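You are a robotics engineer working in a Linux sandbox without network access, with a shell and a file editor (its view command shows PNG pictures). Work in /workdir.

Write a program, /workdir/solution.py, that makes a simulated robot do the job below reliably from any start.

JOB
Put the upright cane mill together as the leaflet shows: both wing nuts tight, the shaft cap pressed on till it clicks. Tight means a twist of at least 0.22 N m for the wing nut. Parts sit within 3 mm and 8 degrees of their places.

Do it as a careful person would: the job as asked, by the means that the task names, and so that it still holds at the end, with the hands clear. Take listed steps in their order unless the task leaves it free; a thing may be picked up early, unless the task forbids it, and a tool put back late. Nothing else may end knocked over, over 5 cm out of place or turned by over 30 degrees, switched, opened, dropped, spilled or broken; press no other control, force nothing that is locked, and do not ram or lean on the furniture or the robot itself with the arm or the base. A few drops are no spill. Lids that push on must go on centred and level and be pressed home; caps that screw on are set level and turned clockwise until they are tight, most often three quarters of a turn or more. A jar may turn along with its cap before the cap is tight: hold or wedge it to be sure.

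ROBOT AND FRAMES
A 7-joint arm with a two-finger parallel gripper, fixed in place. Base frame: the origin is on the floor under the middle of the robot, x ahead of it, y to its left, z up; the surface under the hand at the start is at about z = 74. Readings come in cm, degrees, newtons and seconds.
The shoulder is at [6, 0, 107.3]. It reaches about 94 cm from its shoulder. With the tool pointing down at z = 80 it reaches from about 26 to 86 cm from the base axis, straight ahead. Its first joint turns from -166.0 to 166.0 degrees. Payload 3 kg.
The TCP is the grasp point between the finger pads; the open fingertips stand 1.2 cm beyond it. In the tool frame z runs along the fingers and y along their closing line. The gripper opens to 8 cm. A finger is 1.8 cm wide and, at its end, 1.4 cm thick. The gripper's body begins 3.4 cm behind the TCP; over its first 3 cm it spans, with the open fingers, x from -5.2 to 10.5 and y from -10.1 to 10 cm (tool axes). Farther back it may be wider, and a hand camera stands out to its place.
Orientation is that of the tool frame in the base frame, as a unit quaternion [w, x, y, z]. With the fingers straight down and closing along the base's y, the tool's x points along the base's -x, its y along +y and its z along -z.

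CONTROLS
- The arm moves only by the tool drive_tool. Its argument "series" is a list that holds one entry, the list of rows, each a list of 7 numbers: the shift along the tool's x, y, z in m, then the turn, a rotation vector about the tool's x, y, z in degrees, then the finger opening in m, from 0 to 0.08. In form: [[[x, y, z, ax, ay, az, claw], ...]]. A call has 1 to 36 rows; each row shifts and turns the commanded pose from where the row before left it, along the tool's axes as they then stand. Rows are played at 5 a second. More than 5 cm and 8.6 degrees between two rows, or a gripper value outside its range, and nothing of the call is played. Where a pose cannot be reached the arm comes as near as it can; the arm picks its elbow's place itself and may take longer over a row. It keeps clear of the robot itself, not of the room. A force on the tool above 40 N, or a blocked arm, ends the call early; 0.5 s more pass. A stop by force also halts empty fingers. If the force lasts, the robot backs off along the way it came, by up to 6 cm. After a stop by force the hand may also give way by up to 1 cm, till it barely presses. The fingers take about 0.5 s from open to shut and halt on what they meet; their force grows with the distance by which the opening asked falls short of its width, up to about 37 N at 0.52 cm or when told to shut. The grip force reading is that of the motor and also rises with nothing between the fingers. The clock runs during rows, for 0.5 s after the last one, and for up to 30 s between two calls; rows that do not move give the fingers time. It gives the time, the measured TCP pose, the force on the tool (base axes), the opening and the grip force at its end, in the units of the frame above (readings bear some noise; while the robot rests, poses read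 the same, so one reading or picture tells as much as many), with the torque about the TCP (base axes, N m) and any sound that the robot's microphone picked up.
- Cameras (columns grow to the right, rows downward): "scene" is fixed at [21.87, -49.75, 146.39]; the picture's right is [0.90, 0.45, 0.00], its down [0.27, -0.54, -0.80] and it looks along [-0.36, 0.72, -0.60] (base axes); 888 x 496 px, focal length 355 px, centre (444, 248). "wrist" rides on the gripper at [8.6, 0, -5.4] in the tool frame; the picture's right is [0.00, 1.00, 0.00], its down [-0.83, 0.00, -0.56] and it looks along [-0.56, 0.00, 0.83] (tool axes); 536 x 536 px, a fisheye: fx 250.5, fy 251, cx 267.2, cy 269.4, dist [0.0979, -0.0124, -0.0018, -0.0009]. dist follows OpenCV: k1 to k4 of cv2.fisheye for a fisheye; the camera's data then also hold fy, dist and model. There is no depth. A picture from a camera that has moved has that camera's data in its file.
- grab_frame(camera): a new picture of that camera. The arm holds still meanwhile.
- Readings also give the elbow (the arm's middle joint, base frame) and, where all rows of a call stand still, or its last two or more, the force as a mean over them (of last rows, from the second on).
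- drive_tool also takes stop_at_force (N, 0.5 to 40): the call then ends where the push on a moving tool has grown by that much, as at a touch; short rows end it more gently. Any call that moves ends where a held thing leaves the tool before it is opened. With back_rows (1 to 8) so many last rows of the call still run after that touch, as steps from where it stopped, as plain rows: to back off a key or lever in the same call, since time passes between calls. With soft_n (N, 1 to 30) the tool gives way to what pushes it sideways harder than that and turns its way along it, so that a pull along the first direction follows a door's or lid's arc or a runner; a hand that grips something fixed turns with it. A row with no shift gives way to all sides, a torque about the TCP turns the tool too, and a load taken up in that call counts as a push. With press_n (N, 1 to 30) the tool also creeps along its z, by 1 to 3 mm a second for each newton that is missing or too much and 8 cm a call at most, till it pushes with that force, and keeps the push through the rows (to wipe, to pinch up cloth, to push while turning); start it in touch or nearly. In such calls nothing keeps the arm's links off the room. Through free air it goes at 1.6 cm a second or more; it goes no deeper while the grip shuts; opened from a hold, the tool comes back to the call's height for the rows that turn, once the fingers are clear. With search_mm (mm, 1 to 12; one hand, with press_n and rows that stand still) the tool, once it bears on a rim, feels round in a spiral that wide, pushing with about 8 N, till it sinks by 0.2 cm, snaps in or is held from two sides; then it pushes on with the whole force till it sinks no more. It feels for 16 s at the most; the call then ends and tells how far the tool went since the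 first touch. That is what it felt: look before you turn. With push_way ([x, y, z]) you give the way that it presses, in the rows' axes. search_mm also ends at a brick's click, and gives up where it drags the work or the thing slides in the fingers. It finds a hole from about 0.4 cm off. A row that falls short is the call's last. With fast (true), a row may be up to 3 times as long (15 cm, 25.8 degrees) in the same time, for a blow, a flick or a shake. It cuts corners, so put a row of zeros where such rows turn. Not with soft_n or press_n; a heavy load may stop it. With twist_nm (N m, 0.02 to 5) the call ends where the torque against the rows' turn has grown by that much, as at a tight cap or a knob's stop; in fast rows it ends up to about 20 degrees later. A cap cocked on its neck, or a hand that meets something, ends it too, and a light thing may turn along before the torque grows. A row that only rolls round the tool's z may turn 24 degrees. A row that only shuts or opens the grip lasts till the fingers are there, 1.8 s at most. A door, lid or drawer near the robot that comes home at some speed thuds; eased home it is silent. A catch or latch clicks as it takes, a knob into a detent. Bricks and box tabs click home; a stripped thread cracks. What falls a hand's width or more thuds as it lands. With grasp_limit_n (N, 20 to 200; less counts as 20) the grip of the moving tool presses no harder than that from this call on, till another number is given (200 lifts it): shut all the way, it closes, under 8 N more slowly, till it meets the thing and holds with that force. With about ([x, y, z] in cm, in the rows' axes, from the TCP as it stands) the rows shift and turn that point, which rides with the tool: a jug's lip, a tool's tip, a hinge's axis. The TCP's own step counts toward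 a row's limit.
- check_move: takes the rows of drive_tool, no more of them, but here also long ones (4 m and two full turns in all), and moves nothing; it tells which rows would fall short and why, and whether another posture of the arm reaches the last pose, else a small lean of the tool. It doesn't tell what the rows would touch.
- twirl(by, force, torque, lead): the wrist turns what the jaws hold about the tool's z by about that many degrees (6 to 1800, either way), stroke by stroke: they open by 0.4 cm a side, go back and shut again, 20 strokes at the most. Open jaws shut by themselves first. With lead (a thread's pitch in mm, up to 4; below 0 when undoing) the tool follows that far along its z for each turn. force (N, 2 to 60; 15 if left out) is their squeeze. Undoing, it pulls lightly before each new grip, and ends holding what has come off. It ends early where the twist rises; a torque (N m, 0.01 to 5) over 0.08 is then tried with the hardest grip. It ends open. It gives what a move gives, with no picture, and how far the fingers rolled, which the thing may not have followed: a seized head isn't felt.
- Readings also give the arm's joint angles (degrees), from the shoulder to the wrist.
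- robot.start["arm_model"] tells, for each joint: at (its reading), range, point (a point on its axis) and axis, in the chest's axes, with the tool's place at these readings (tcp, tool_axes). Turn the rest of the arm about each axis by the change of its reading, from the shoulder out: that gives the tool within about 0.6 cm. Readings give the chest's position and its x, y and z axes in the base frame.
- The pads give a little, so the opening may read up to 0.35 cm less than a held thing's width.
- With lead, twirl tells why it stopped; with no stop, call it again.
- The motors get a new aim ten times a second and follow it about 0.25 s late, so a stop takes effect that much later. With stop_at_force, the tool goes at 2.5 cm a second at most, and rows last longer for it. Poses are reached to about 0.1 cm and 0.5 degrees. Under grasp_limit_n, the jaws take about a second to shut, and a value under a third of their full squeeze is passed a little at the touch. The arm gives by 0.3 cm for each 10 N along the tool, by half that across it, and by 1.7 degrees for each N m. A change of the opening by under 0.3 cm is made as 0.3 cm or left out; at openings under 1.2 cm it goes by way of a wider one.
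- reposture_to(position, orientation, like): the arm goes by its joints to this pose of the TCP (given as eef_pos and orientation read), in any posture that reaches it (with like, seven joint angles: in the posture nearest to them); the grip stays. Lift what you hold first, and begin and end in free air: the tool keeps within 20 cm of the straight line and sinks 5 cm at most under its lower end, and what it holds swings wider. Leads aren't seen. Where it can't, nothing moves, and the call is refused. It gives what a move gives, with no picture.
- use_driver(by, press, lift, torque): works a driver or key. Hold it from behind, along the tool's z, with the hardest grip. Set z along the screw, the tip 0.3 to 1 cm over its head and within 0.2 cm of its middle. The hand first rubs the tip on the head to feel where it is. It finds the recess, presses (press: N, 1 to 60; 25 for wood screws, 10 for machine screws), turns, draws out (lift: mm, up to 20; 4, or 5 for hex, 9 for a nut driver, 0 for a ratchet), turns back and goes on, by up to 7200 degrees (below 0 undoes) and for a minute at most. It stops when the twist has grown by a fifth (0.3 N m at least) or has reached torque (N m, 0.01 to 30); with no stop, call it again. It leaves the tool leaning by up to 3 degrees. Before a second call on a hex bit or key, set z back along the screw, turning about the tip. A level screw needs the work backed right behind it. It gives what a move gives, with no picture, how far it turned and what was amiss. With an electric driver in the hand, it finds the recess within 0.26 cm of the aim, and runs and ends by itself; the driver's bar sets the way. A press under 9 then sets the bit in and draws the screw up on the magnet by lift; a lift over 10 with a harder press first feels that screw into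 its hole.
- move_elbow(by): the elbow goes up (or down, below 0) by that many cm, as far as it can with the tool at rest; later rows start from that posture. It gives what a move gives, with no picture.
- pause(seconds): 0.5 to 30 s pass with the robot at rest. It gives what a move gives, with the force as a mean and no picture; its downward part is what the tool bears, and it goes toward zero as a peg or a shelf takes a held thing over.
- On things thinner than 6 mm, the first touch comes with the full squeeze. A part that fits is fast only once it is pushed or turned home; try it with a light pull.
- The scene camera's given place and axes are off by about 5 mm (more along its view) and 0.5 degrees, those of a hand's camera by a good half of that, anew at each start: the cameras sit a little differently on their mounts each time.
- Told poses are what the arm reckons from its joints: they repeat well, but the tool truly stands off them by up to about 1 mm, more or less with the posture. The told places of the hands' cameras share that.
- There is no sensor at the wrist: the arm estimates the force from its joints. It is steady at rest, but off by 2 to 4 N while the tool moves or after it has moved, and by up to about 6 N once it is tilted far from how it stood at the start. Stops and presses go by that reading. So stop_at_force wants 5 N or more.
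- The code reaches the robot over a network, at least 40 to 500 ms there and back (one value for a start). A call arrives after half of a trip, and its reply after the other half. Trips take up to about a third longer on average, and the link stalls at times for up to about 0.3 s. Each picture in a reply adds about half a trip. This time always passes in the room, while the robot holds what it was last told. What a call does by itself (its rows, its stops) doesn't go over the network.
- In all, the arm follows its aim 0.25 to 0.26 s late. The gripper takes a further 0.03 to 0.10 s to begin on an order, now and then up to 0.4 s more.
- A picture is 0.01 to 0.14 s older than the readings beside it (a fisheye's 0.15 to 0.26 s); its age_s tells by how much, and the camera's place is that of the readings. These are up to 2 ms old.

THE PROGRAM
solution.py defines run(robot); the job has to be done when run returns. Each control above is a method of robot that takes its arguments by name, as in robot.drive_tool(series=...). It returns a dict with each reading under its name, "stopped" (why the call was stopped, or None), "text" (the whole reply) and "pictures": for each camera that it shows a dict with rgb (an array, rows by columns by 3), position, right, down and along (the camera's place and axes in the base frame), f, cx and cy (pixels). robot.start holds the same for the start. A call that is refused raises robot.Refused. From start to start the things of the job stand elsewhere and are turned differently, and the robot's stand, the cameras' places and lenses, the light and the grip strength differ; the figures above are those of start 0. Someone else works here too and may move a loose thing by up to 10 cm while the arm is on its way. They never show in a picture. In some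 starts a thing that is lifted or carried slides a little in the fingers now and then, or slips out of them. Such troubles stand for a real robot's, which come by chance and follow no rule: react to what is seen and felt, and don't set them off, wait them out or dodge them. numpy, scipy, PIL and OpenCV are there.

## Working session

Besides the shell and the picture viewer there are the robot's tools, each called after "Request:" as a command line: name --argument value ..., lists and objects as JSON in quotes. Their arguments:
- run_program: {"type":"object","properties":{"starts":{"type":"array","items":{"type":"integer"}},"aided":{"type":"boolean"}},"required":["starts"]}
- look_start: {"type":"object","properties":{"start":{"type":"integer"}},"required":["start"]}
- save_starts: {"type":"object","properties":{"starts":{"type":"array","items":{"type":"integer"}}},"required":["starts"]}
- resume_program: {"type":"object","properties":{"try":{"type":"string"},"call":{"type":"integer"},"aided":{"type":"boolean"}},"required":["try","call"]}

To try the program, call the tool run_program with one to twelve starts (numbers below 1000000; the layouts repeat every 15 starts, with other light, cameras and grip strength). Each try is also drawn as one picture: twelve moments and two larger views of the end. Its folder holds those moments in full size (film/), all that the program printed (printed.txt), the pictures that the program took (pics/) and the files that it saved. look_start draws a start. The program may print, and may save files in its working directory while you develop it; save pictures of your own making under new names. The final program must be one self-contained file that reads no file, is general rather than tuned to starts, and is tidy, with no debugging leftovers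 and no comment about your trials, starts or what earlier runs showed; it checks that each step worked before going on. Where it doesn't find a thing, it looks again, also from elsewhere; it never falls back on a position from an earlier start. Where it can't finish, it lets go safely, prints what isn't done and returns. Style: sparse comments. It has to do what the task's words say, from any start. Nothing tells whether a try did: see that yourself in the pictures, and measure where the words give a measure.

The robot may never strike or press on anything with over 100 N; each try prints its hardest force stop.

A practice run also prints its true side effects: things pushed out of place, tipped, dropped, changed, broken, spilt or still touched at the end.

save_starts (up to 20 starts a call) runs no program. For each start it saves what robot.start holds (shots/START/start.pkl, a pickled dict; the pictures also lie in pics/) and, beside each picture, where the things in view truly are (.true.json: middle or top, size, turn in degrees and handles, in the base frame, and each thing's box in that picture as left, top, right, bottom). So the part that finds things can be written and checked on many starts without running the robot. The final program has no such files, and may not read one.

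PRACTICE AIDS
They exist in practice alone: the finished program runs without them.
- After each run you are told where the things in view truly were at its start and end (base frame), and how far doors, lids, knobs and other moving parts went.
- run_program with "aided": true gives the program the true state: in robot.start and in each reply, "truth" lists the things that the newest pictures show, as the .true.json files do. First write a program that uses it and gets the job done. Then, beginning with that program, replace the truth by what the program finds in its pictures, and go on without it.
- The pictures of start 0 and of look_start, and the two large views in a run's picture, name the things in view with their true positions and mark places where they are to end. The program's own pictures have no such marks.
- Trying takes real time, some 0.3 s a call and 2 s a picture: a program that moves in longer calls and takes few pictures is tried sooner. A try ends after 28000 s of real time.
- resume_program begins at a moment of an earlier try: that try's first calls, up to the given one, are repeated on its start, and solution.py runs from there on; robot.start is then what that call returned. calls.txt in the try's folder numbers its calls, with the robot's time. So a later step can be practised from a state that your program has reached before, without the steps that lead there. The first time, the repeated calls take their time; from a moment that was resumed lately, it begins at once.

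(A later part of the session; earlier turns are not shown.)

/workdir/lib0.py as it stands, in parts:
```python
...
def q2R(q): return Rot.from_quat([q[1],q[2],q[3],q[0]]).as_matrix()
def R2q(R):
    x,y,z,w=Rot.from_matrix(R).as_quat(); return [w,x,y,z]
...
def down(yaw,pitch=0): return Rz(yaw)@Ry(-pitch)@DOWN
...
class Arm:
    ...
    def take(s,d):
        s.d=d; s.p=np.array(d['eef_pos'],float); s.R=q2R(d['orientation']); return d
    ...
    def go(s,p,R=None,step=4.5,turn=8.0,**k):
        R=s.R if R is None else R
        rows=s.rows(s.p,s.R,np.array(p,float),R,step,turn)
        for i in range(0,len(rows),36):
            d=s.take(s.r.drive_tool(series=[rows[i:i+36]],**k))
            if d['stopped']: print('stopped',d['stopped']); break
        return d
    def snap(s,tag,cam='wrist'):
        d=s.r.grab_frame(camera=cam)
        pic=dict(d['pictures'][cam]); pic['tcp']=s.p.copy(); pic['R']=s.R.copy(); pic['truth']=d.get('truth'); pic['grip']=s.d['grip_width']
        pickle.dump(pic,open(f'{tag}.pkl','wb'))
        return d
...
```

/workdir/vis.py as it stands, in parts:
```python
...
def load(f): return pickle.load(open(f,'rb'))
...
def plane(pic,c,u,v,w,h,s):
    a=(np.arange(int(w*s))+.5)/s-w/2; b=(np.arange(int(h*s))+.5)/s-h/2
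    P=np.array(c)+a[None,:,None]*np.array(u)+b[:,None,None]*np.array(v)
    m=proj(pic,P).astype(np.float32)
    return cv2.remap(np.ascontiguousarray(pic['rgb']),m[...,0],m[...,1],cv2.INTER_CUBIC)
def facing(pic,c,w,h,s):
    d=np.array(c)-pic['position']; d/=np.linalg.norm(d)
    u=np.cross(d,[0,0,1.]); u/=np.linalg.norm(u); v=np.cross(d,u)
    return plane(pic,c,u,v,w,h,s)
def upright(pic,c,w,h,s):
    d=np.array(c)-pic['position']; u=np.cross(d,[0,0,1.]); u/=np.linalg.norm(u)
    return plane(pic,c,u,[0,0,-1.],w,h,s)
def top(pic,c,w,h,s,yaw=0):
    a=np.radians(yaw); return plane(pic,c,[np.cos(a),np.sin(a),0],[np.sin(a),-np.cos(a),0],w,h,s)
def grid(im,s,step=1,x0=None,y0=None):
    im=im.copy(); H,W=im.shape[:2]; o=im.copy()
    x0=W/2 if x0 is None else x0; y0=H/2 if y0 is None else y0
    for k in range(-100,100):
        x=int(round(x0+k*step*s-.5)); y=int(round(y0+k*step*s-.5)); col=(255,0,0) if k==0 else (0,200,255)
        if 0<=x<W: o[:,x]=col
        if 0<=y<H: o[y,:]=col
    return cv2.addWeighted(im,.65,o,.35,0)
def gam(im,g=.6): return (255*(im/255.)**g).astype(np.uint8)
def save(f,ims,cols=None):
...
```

Request:
run_program --starts '[0]'

```text
start 0: the program ran to its end; ended at 74 s after 63 calls; force stops 0; side effects: none; picture: runs/004_start0/film.png
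truly, at the start (base frame, cm): bronze bush middle [50.0, 19.4, 75.1], turned 155.0 degrees; bronze bush middle [54.4, 37.8, 75.1], turned -163.0 degrees; bronze bush middle [47.4, 36.8, 75.1], turned 148.0 degrees; bronze bush middle [63.4, 36.5, 75.1], turned -157.0 degrees; bronze bush middle [39.3, 23.9, 75.1], turned 60.0 degrees; bronze bush middle [61.7, 48.5, 75.1], turned -165.0 degrees; short roller middle [8.0, 56.7, 80.5], turned -68.0 degrees; black gear middle [79.6, 32.8, 75.1], turned 66.0 degrees; long drive roller middle [6.5, 85.0, 82.6], turned -46.0 degrees; black gear middle [53.7, 26.0, 75.1], turned -114.0 degrees; short roller middle [31.1, 82.5, 80.5], turned -112.0 degrees; black gear middle [69.0, 23.0, 75.1], turned 20.0 degrees; green bridge plate middle [35.0, 37.8, 74.7], turned -46.0 degrees; red crank middle [10.2, 66.2, 81.4], turned -45.0 degrees; wing nut middle [46.5, 64.8, 74.7], turned -139.0 degrees; wing nut middle [58.9, 18.0, 74.7], turned -138.0 degrees
truly, at the end (base frame, cm): bronze bush middle [50.0, 19.4, 75.1], turned 155.0 degrees; bronze bush middle [54.4, 37.8, 75.1], turned -163.0 degrees; bronze bush middle [47.4, 36.8, 75.1], turned 148.0 degrees; bronze bush middle [63.4, 36.5, 75.1], turned -157.0 degrees; bronze bush middle [39.3, 23.9, 75.1], turned 60.0 degrees; bronze bush middle [61.7, 48.5, 75.1], turned -165.0 degrees; short roller middle [8.0, 56.7, 80.5], turned -68.0 degrees; black gear middle [79.6, 32.8, 75.1], turned 66.0 degrees; long drive roller middle [6.5, 85.0, 82.6], turned -46.0 degrees; black gear middle [53.7, 26.0, 75.1], turned -114.0 degrees; short roller middle [31.1, 82.5, 80.5], turned -112.0 degrees; black gear middle [69.0, 23.0, 75.1], turned 20.0 degrees; green bridge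 plate middle [35.0, 37.8, 74.7], turned -46.0 degrees; red crank middle [10.2, 66.2, 81.4], turned -45.0 degrees; wing nut middle [46.5, 64.8, 74.7], turned -139.0 degrees; wing nut middle [58.9, 18.0, 74.7], turned -138.0 degrees
l0 [66.83 62.66 99.26] [42.5, 56.3, 5.9, 52.8, -4.4, 43.0, -2.2] None
l1 [51.7  75.97 98.66] [58.9, 64.8, 2.1, 37.7, -8.7, 50.6, 14.5] None
l2 [51.48 75.74 97.76] [59.8, 70.1, -0.2, 28.3, -5.1, 57.0, 12.8] None
l3 [58.15 69.38 96.01] [53.2, 70.8, 0.6, 27.3, -2.2, 62.9, 5.1] None
m0 [ 0.07 -0.06  0.03] [56.9, 34.8, -1.6, 80.3, 0.9, 64.7, 10.1] None
m1 [-0.1  -0.01  0.  ] [58.4, 14.7, -0.4, 113.2, 0.1, 52.1, 12.7] None
m2 [ 0.13 -0.02 -0.02] [48.6, 30.0, -2.7, 92.8, 1.8, 57.7, 0.4] None
g0 [-0.06135654  0.05862677 -0.02      ] [37.0, 37.3, -9.7, 108.5, 10.2, 35.4, 0.6] None
g1 [ 0.00030738 -0.00202014  0.01      ] [38.9, 28.2, -9.5, 125.9, 10.3, 26.1, 1.5] None
g2 [0.05 0.01 0.03] [52.1, 29.1, -21.6, 126.6, 22.5, 28.4, 52.8] None
b0 [-0.02135654  0.04862677  0.03      ] [33.8, 31.1, -9.7, 122.3, 9.8, 27.5, -3.5] None
b1 [-0.03969262 -0.01202014 -0.09      ] [34.1, 23.2, -8.7, 138.2, 10.7, 18.7, -4.1] None
b2 [-0.00791111  0.04442478  0.02      ] [50.9, 23.0, -21.0, 140.3, 25.1, 20.1, 48.0] None
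n0 [ 0.0289545  -0.02452321  0.02      ] [26.3, 39.5, -4.7, 105.6, 5.1, 35.2, -23.9] None
n1 [-0.03  0.13 -0.03] [25.6, 29.9, -6.1, 124.6, 7.3, 25.1, -28.1] None
n2 [-0.04452321 -0.0889545  -0.04      ] [34.4, 37.3, -22.8, 114.4, 25.6, 33.6, 42.5] None
n3 [ 0.   -0.11 -0.01] [42.9, 32.4, -22.2, 123.6, 25.0, 28.0, 49.5] None
n4 [0.02 0.19 0.01] [13.5, 30.0, 5.1, 123.9, -5.7, 26.6, -77.2] None
n5 [ 0.   -0.04  0.01] [32.8, 30.7, -12.9, 123.9, 15.1, 26.9, 8.2] None
c0 [0.01 0.13 0.02] [18.2, 49.6, -13.9, 89.9, 15.6, 42.2, -2.9] None
c1 [ 0.11 -0.06 -0.01] [20.9, 38.1, -13.7, 111.9, 16.1, 31.9, -3.7] None
c2 [-0.03        0.02807621  0.03      ] [7.8, 34.8, -2.9, 116.7, 3.6, 28.6, -58.2] None
r0 [-0.06 -0.07 -0.03] [51.4, 30.1, 41.1, 100.4, -22.7, 58.2, 20.9] None
r1 [ 0.01 -0.02 -0.07] [42.9, 15.2, 44.6, 136.8, -19.1, 33.8, 22.5] None
r2 [0.06 0.   0.07] [57.0, 20.6, 22.5, 138.7, -113.8, 6.8, 108.8] None
k0 [0.05 0.   0.  ] [75.2, 33.1, 10.4, 85.2, -6.2, 62.6, 42.0] None
k1 [0.02 0.02 0.06] [80.2, 49.1, 16.2, 68.1, -13.7, 64.1, 16.7] None
k2 [-0.08 -0.06 -0.08] [79.1, 40.2, 11.8, 95.1, -23.3, 21.6, 21.7] None
```

```bash
cd /workdir; python3 -c "
from vis import *
D='runs/004_start0/'
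B=np.array([57.15,66.75,74.5]); u=np.array([-.753,.658,0]); v=np.array([8,9.5,26.]); v/=np.linalg.norm(v)
ims=[]
for t,c in (('l1',B+v*17+u*10),('l0',B+v*17-u*10),('l2',B+v*8+u*10),('l3',B+v*8-u*10)):
    ims.append(gam(plane(load(D+t+'.pkl'),c,-u,-v,24,18,34),.75))
save('v/a.png',ims,2)
"
```

```text
(no output)
```

View /workdir/v/a.png

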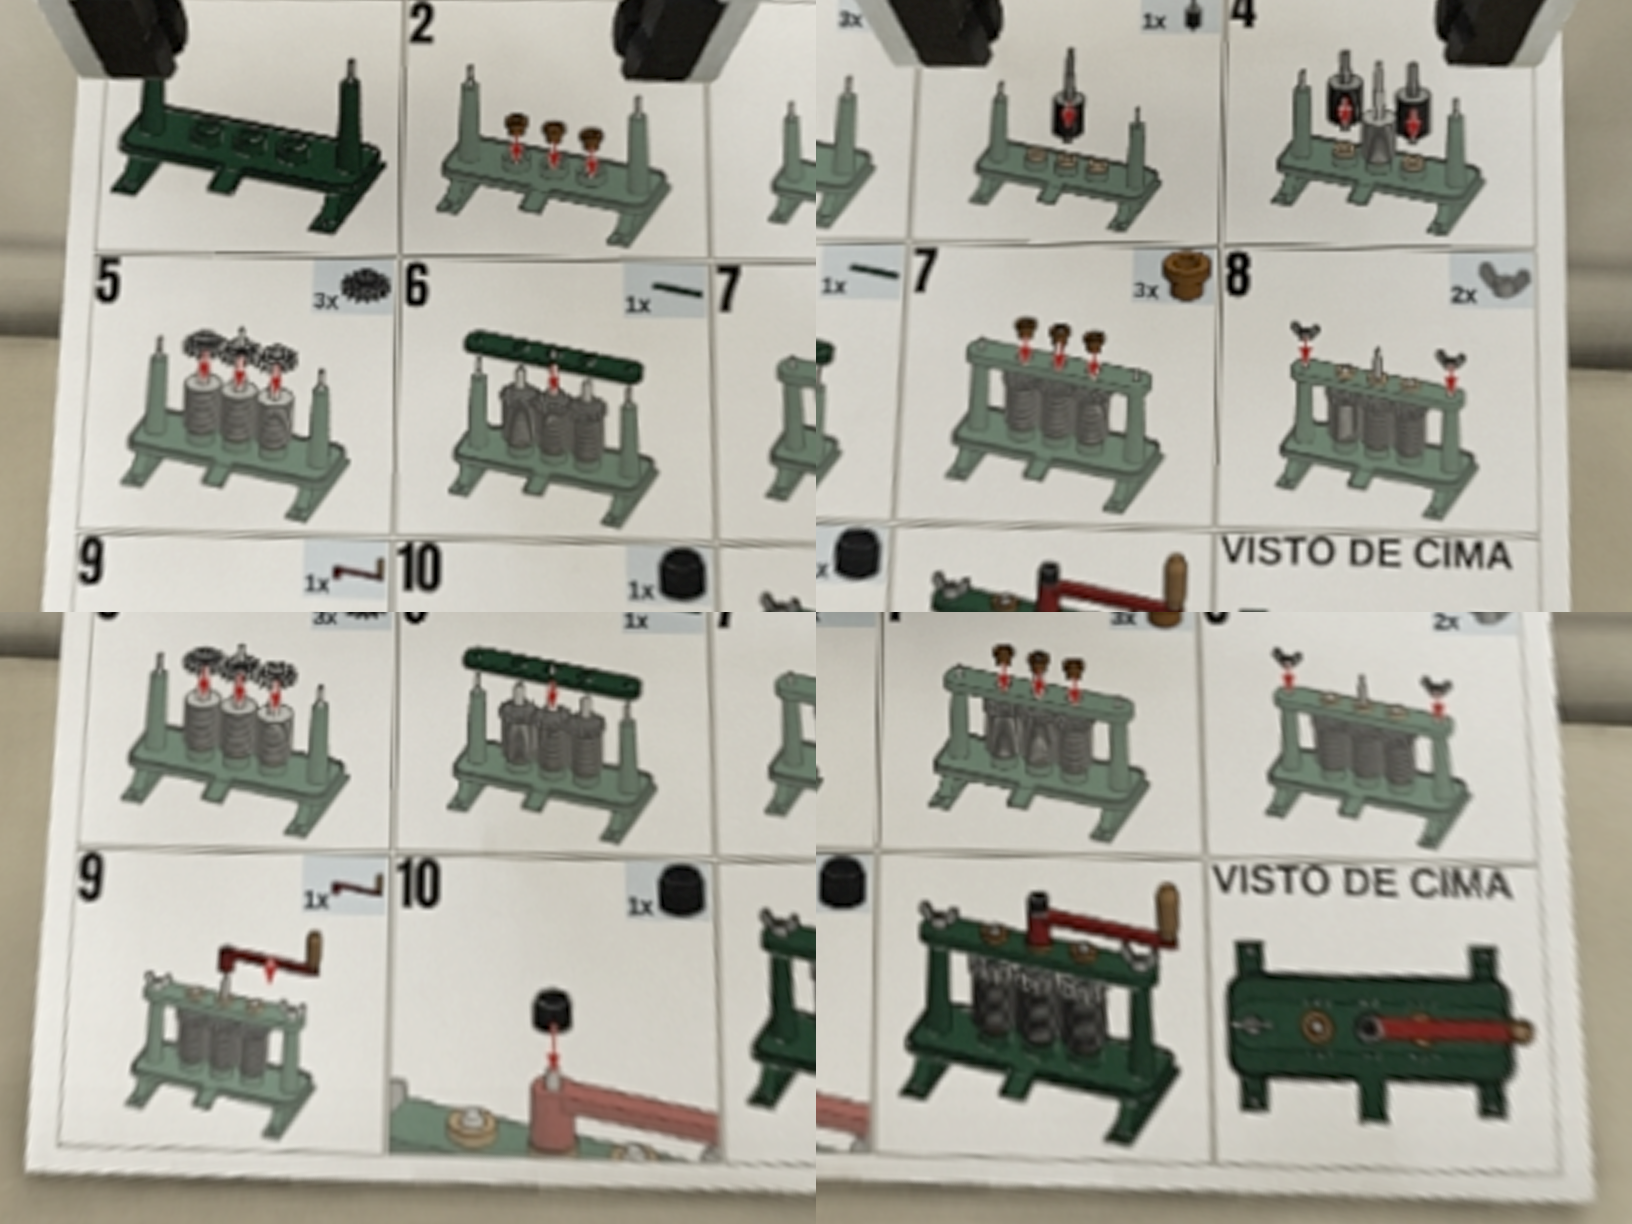

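```bash
cd /workdir; python3 -c "
from vis import *
D='runs/004_start0/'
L=lambda t:load(D+t+'.pkl')
s=55
ims=[grid(gam(top(L('g0'),[53.7,26,76.2],7,7,s),.45),s),gam(facing(L('g1'),[53.7,26,75.1],7,7,s),.45),gam(facing(L('g2'),[53.7,26,75.1],7,7,s),.45),
 gam(facing(L('c1'),[66.5,7.4,74.8],4,4,96),.45),
 grid(gam(top(L('b0'),[50,19.4,76.2],4,4,96),.7),96,.5),gam(facing(L('b1'),[50,19.4,75.1],4,4,96),.7),gam(facing(L('b2'),[50,19.4,75.1],4,4,96),.7),grid(gam(top(L('c0'),[66.5,7.4,75.5],4,4,96),.45),96,.5)]
ims+=[grid(top(L('n0'),[58.9,18,74.7],6,6,64,-138),64),grid(top(L('n2'),[58.9,18,74.7],6,6,64,-138),64)]
ims+=[facing(L(f'n{i}'),[58.9,18,74.7],6,6,64) for i in (1,3,4,5)]
save('v/a.png',ims,4)
"
```

```text
(no output)
```

View /workdir/v/a.png

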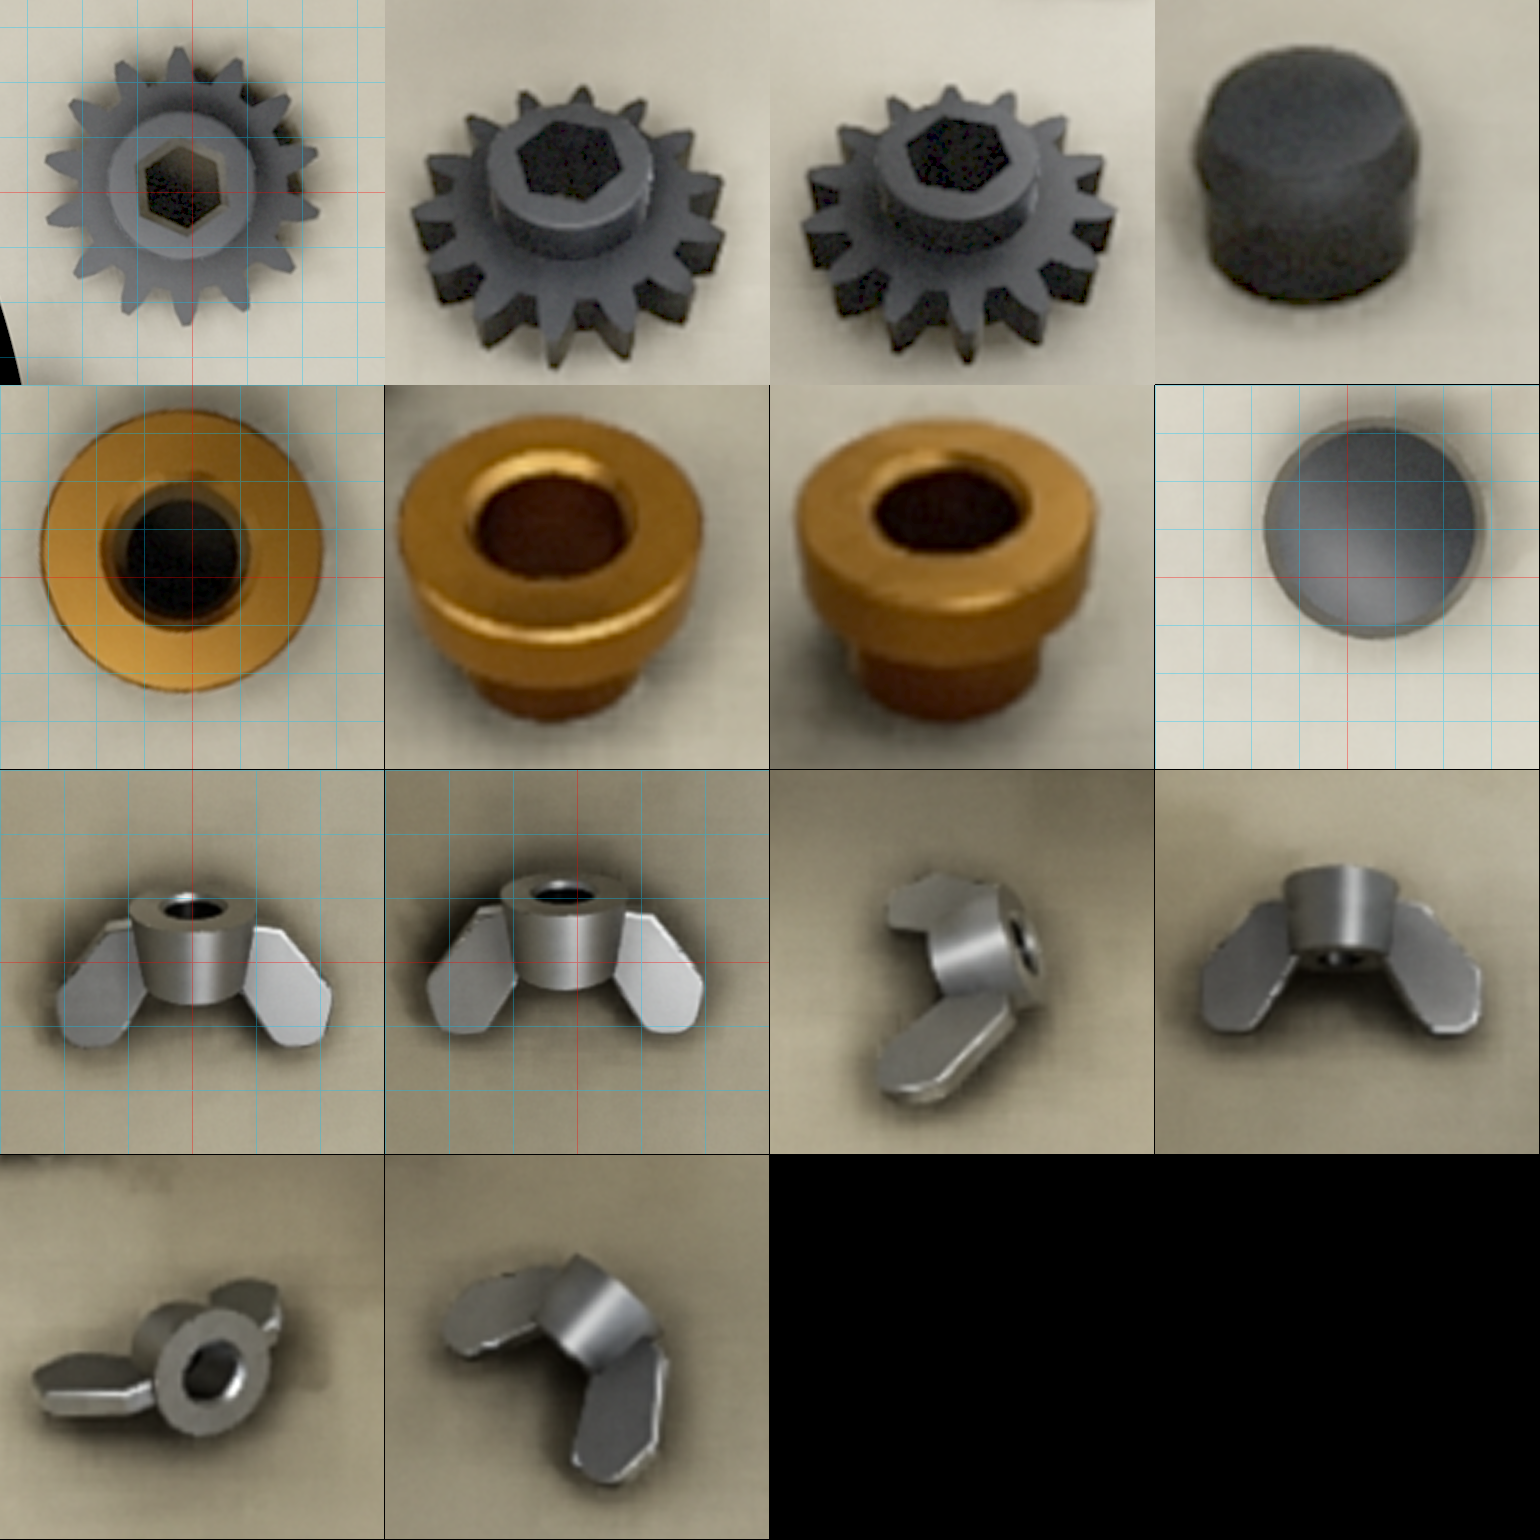

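```bash
cd /workdir; python3 -c "
from vis import *
D='runs/004_start0/'
L=lambda t:load(D+t+'.pkl')
s=45
ims=[grid(upright(L('r1'),[8,56.7,81],8,16,s),s),grid(upright(L('r2'),[8,56.7,81],8,16,s),s),grid(upright(L('k1'),[6.5,85,84],8,16,s),s),grid(upright(L('k2'),[6.5,85,84],8,16,s),s)]
ims+=[facing(L('r0'),[8,56.7,84],8,8,s),facing(L('r1'),[8,56.7,84],8,8,s),facing(L('k0'),[4.8,71.6,80],5,5,72),facing(L('k1'),[4.8,71.6,80],5,5,72)]
save('v/a.png',[np.vstack([np.hstack(ims[:4]),np.hstack(ims[4:])])])
ims=[gam(L(t)['rgb'],.7) for t in ('m0','m1','m2','r0','k0','r2')]
save('v/b.png',ims,3)
"
```

```text
(no output)
```

View /workdir/v/a.png

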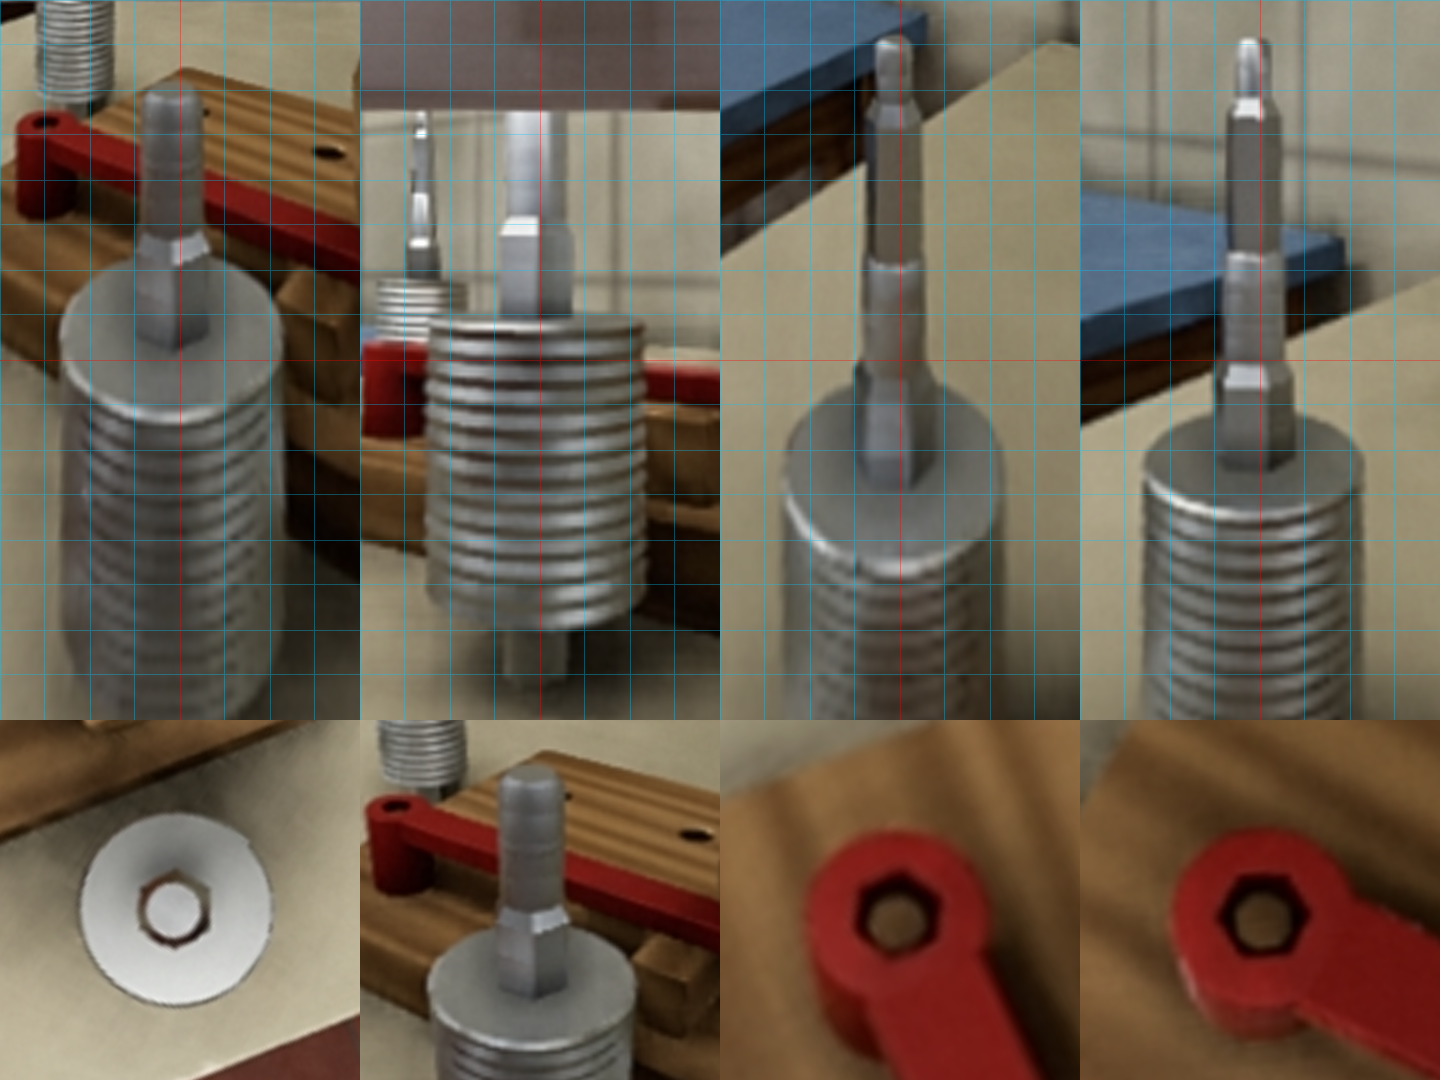

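View /workdir/v/b.png

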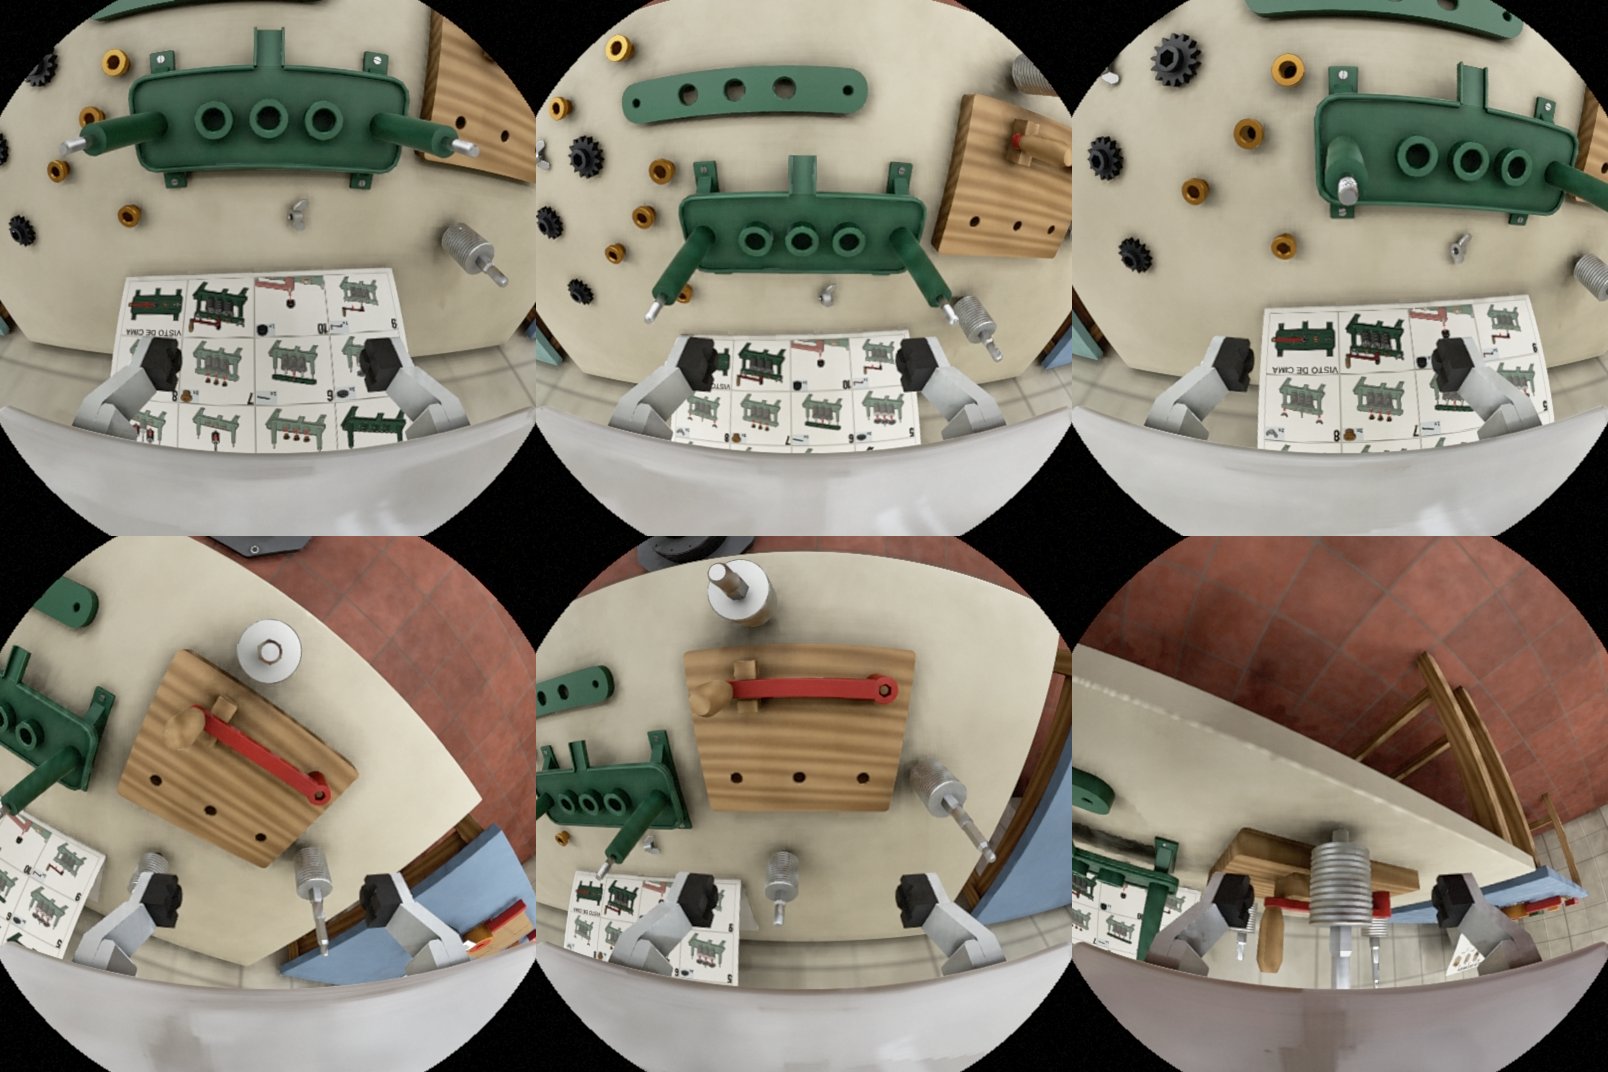

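```bash
cd /workdir; cat > e1.py <<'E'
def run(robot):
    a=Arm(robot)
    C=np.array(robot.start['pictures']['scene']['position'])
    p=np.array([33,-22,117.])
    d=p+[0,0,4]-C; d/=np.linalg.norm(d)
    dn=np.array([0,0,-1.]); z=dn-d*(d@dn); z/=np.linalg.norm(z)
    side=np.cross(d,z)
    a.go([45,-10,118],down(-20))
    def P(tag,x,z):
        R=np.array([x,np.cross(z,x),z]).T
        try:
            r=a.take(robot.reposture_to(position=p.tolist(),orientation=R2q(R))); print(tag,r['joint angles'],r['eef_pos'])
            a.snap(tag,'scene')
        except robot.Refused as e: print(tag,e)
    P('s0',side,z); P('s1',-side,z); P('s2',d,z); P('s3',-d,z)
    P('s4',side,-d); P('s5',z,-d)
    P('s6',side,z)
    for w in (0.06,0.03,0.012,0.0):
        r=a.take(robot.drive_tool(series=[[[0,0,0,0,0,0,w]]])); print(r['grip_width'],r['finger_force'],r['t']); a.snap(f'w{int(w*1000)}')
    P('s7',-d,z)
E
cat lib0.py e1.py > solution.py
```

```text
(no output)
```

Request:
run_program --starts '[0]'

```text
start 0: the program ran to its end; ended at 31 s after 23 calls; force stops 0; side effects: none; picture: runs/005_start0/film.png
truly, at the start (base frame, cm): bronze bush middle [50.0, 19.4, 75.1], turned 155.0 degrees; bronze bush middle [54.4, 37.8, 75.1], turned -163.0 degrees; bronze bush middle [47.4, 36.8, 75.1], turned 148.0 degrees; bronze bush middle [63.4, 36.5, 75.1], turned -157.0 degrees; bronze bush middle [39.3, 23.9, 75.1], turned 60.0 degrees; bronze bush middle [61.7, 48.5, 75.1], turned -165.0 degrees; short roller middle [8.0, 56.7, 80.5], turned -68.0 degrees; black gear middle [79.6, 32.8, 75.1], turned 66.0 degrees; long drive roller middle [6.5, 85.0, 82.6], turned -46.0 degrees; black gear middle [53.7, 26.0, 75.1], turned -114.0 degrees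; short roller middle [31.1, 82.5, 80.5], turned -112.0 degrees; black gear middle [69.0, 23.0, 75.1], turned 20.0 degrees; green bridge plate middle [35.0, 37.8, 74.7], turned -46.0 degrees; red crank middle [10.2, 66.2, 81.4], turned -45.0 degrees; wing nut middle [46.5, 64.8, 74.7], turned -139.0 degrees; wing nut middle [58.9, 18.0, 74.7], turned -138.0 degrees
truly, at the end (base frame, cm): bronze bush middle [50.0, 19.4, 75.1], turned 155.0 degrees; bronze bush middle [39.3, 23.9, 75.1], turned 60.0 degrees; short roller middle [8.0, 56.7, 80.5], turned -68.0 degrees; long drive roller middle [6.5, 85.0, 82.6], turned -46.0 degrees; black gear middle [53.7, 26.0, 75.1], turned -114.0 degrees; short roller middle [31.1, 82.5, 80.5], turned -112.0 degrees; black gear middle [69.0, 23.0, 75.1], turned 20.0 degrees; green bridge plate middle [35.0, 37.8, 74.7], turned -46.0 degrees; red crank middle [10.2, 66.2, 81.4], turned -45.0 degrees; wing nut middle [58.9, 18.0, 74.7], turned -138.0 degrees; black shaft cap middle [66.9, 7.7, 75.0], turned 174.0 degrees
s0 [-11.4, -41.3, -5.2, 146.5, -43.8, 82.9, 15.5] [32.95, -21.98, 116.99]
s1 [16.4, -45.8, -24.5, 144.5, -54.5, 96.6, -154.6] [32.99, -22.0, 117.01]
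s2 [-37.9, -43.0, 14.9, 148.0, -31.6, 73.0, 94.5] [32.99, -21.98, 117.01]
s3 [12.4, -44.7, -22.1, 144.7, -52.6, 94.3, -66.1] [32.97, -22.01, 117.0]
s4 it found no way there; nothing moved
s5 it found no way there; nothing moved
s6 [-49.5, -46.1, 23.8, 148.8, -24.4, 69.0, -1.7] [33.0, -22.02, 116.99]
5.98 0.0 24.5
2.99 0.2 25.6
1.19 0.1 26.8
0.0 28.7 28.0
s7 [12.9, -44.8, -22.3, 144.7, -53.0, 94.7, -65.7] [32.98, -21.97, 117.01]
```

```bash
cd /workdir; python3 -c "
from vis import *
D='runs/005_start0/'
L=lambda t:load(D+t+'.pkl')
s=26
ims=[]
for t,ax in (('s0',0),('s1',0),('s2',1),('s7',1)):
    p=L(t);R=p['R'];c=p['tcp']-R[:,2]*9
    ims.append(grid(gam(plane(p,c,R[:,ax],R[:,2],28,26,s),.8),s,2,None,22*s))
save('v/a.png',ims,2)
"
```

```text
(no output)
```

View /workdir/v/a.png

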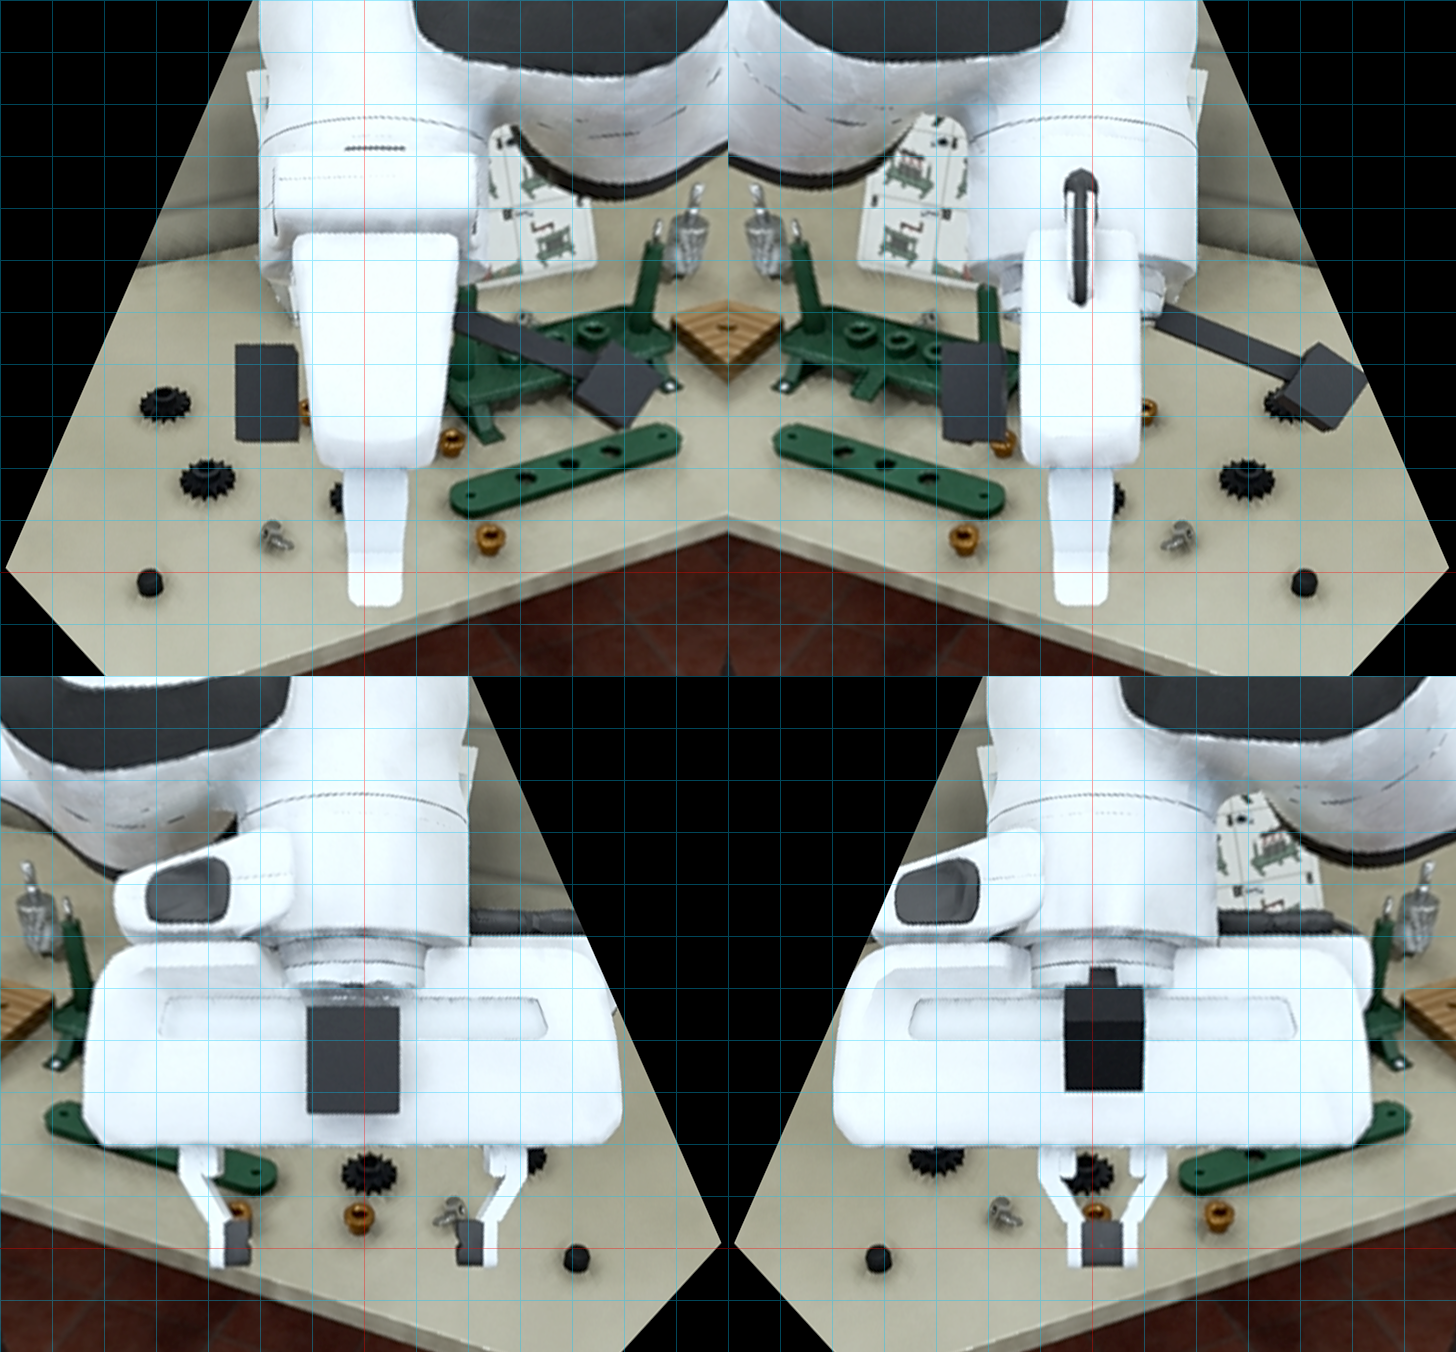

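```bash
cd /workdir; python3 -c "
from vis import *
from lib0 import *
np.set_printoptions(precision=3,suppress=True,linewidth=200)
for s in range(0,15,2):
    d=load(f'shots/{s}/start.pkl');p=d['pictures']['wrist'];R=q2R(d['orientation'])
    print(s,R.T@(p['position']-d['eef_pos']),R.T@p['along'],R.T@p['right'],p['f'],p['fy'],p['cx'],p['cy'],p['dist'],p['rgb'].shape)
D='runs/004_start0/'
ims=[]
for t in ('g0','c0'):
    im=gam(load(D+t+'.pkl')['rgb'],.5)
    ims+=[cv2.resize(im[320:440,70:200],None,fx=5,fy=5,interpolation=cv2.INTER_CUBIC)]
im=gam(load('runs/005_start0/w12.pkl')['rgb'],.5)
ims+=[cv2.resize(im[320:440,200:330],None,fx=5,fy=5,interpolation=cv2.INTER_CUBIC)]
im=gam(load('runs/005_start0/w30.pkl')['rgb'],.5)
ims+=[cv2.resize(im[320:440,200:330],None,fx=5,fy=5,interpolation=cv2.INTER_CUBIC)]
save('v/a.png',ims,2)
"
```

```text
0 [ 8.651  0.009 -5.413] [-0.563  0.002  0.827] [ 0.001  1.    -0.001] 250.5 251.0 267.2 269.4 [ 0.098 -0.012 -0.002 -0.001] (536, 536, 3)
2 [ 8.611 -0.016 -5.413] [-0.562 -0.     0.827] [0.    1.    0.001] 250.5 251.0 267.2 269.4 [ 0.098 -0.012 -0.002 -0.001] (536, 536, 3)
4 [ 8.609 -0.006 -5.417] [-0.563 -0.001  0.827] [-0.001  1.     0.001] 250.5 251.0 267.2 269.4 [ 0.098 -0.012 -0.002 -0.001] (536, 536, 3)
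6 [ 8.56 -0.03 -5.43] [-0.562  0.     0.827] [0. 1. 0.] 250.5 251.0 267.2 269.4 [ 0.098 -0.012 -0.002 -0.001] (536, 536, 3)
8 [ 8.639  0.007 -5.427] [-0.563  0.     0.827] [ 0.  1. -0.] 250.5 251.0 267.2 269.4 [ 0.098 -0.012 -0.002 -0.001] (536, 536, 3)
10 [ 8.62  0.   -5.43] [-0.561 -0.001  0.828] [-0.001  1.     0.001] 250.5 251.0 267.2 269.4 [ 0.098 -0.012 -0.002 -0.001] (536, 536, 3)
12 [ 8.59  0.01 -5.4 ] [-0.562  0.001  0.827] [0.002 1.    0.   ] 250.5 251.0 267.2 269.4 [ 0.098 -0.012 -0.002 -0.001] (536, 536, 3)
14 [ 8.61 -0.03 -5.41] [-0.562  0.001  0.827] [ 0.001  1.    -0.   ] 250.5 251.0 267.2 269.4 [ 0.098 -0.012 -0.002 -0.001] (536, 536, 3)
```

View /workdir/v/a.png

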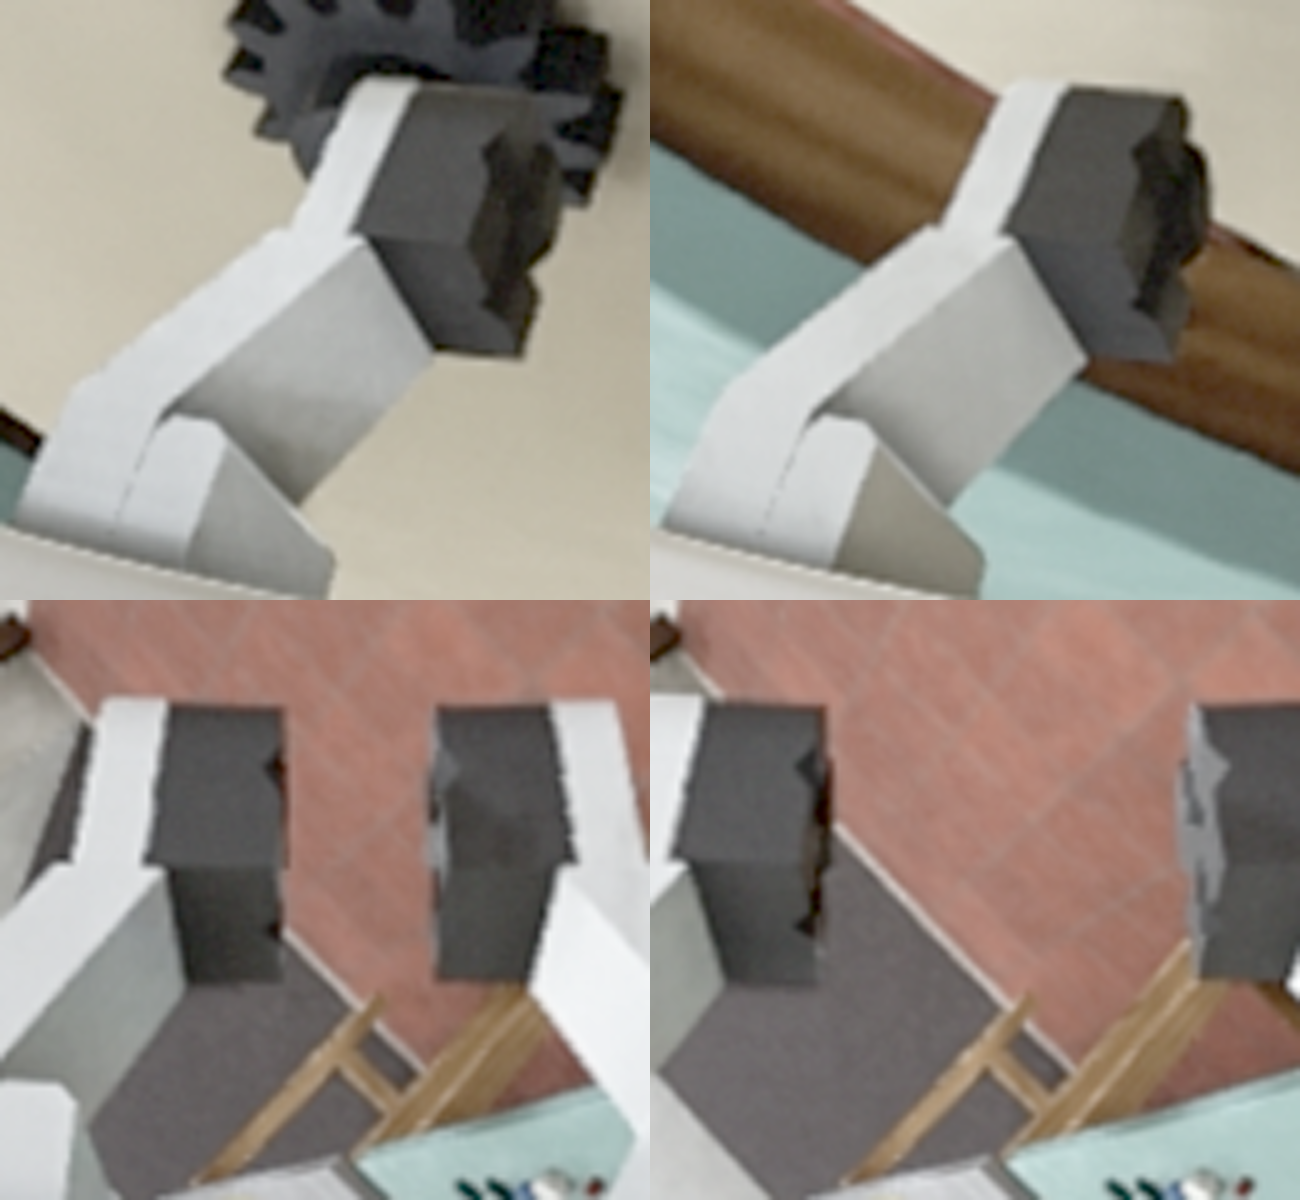

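```bash
cd /workdir; python3 -c "
from vis import *
from lib0 import *
import glob
np.set_printoptions(precision=4,suppress=True,linewidth=200)
A=[]
for f in sorted(glob.glob('runs/004_start0/*.pkl')):
    p=load(f);R=p['R'];M=np.array([p['right'],p['down'],p['along']]).T
    A.append([*(R.T@(p['position']-p['tcp'])),*Rot.from_matrix(R.T@M).as_rotvec(degrees=True),*(R.T@p['along'])])
A=np.array(A);print(A.mean(0),A.std(0))
for w in (60,30,12,0):
    p=load(f'runs/005_start0/w{w}.pkl');print(p['position'],p['along'],p['tcp'],p['age_s'])
A=[]
for s in range(15):
    d=load(f'shots/{s}/start.pkl');p=d['pictures']['wrist'];R=np.array(d['arm_model']['tool_axes']).T;t=np.array(d['arm_model']['tcp'])+[0,0,107.3]
    A.append([*(R.T@(p['position']-t)),*(R.T@p['along']),*(np.array(d['eef_pos'])-t)])
A=np.array(A);print(A.mean(0),A.std(0))
"

```

```text
[  8.6337   0.0066  -5.4122 -26.8153 -26.736   87.0066  -0.5619   0.0012   0.8272] [0.0389 0.0183 0.0382 0.0745 0.0663 0.0762 0.0011 0.001  0.0008]
[ 26.28 -15.55 121.12] [ 0.326  -0.7056 -0.6292] [ 32.99 -22.02 117.  ] 0.239
[ 26.28 -15.55 121.12] [ 0.326  -0.7056 -0.6292] [ 32.99 -22.02 117.  ] 0.254
[ 26.28 -15.55 121.12] [ 0.3261 -0.7056 -0.6292] [ 32.99 -22.02 117.  ] 0.232
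[ 26.28 -15.55 121.12] [ 0.326  -0.7056 -0.6292] [ 32.99 -22.02 117.  ] 0.231
[ 8.6213 -0.0028 -5.4119 -0.5623 -0.      0.8269 -0.0047 -0.002   0.0013] [0.0206 0.0185 0.0102 0.0007 0.001  0.0005 0.0109 0.0117 0.0102]
```

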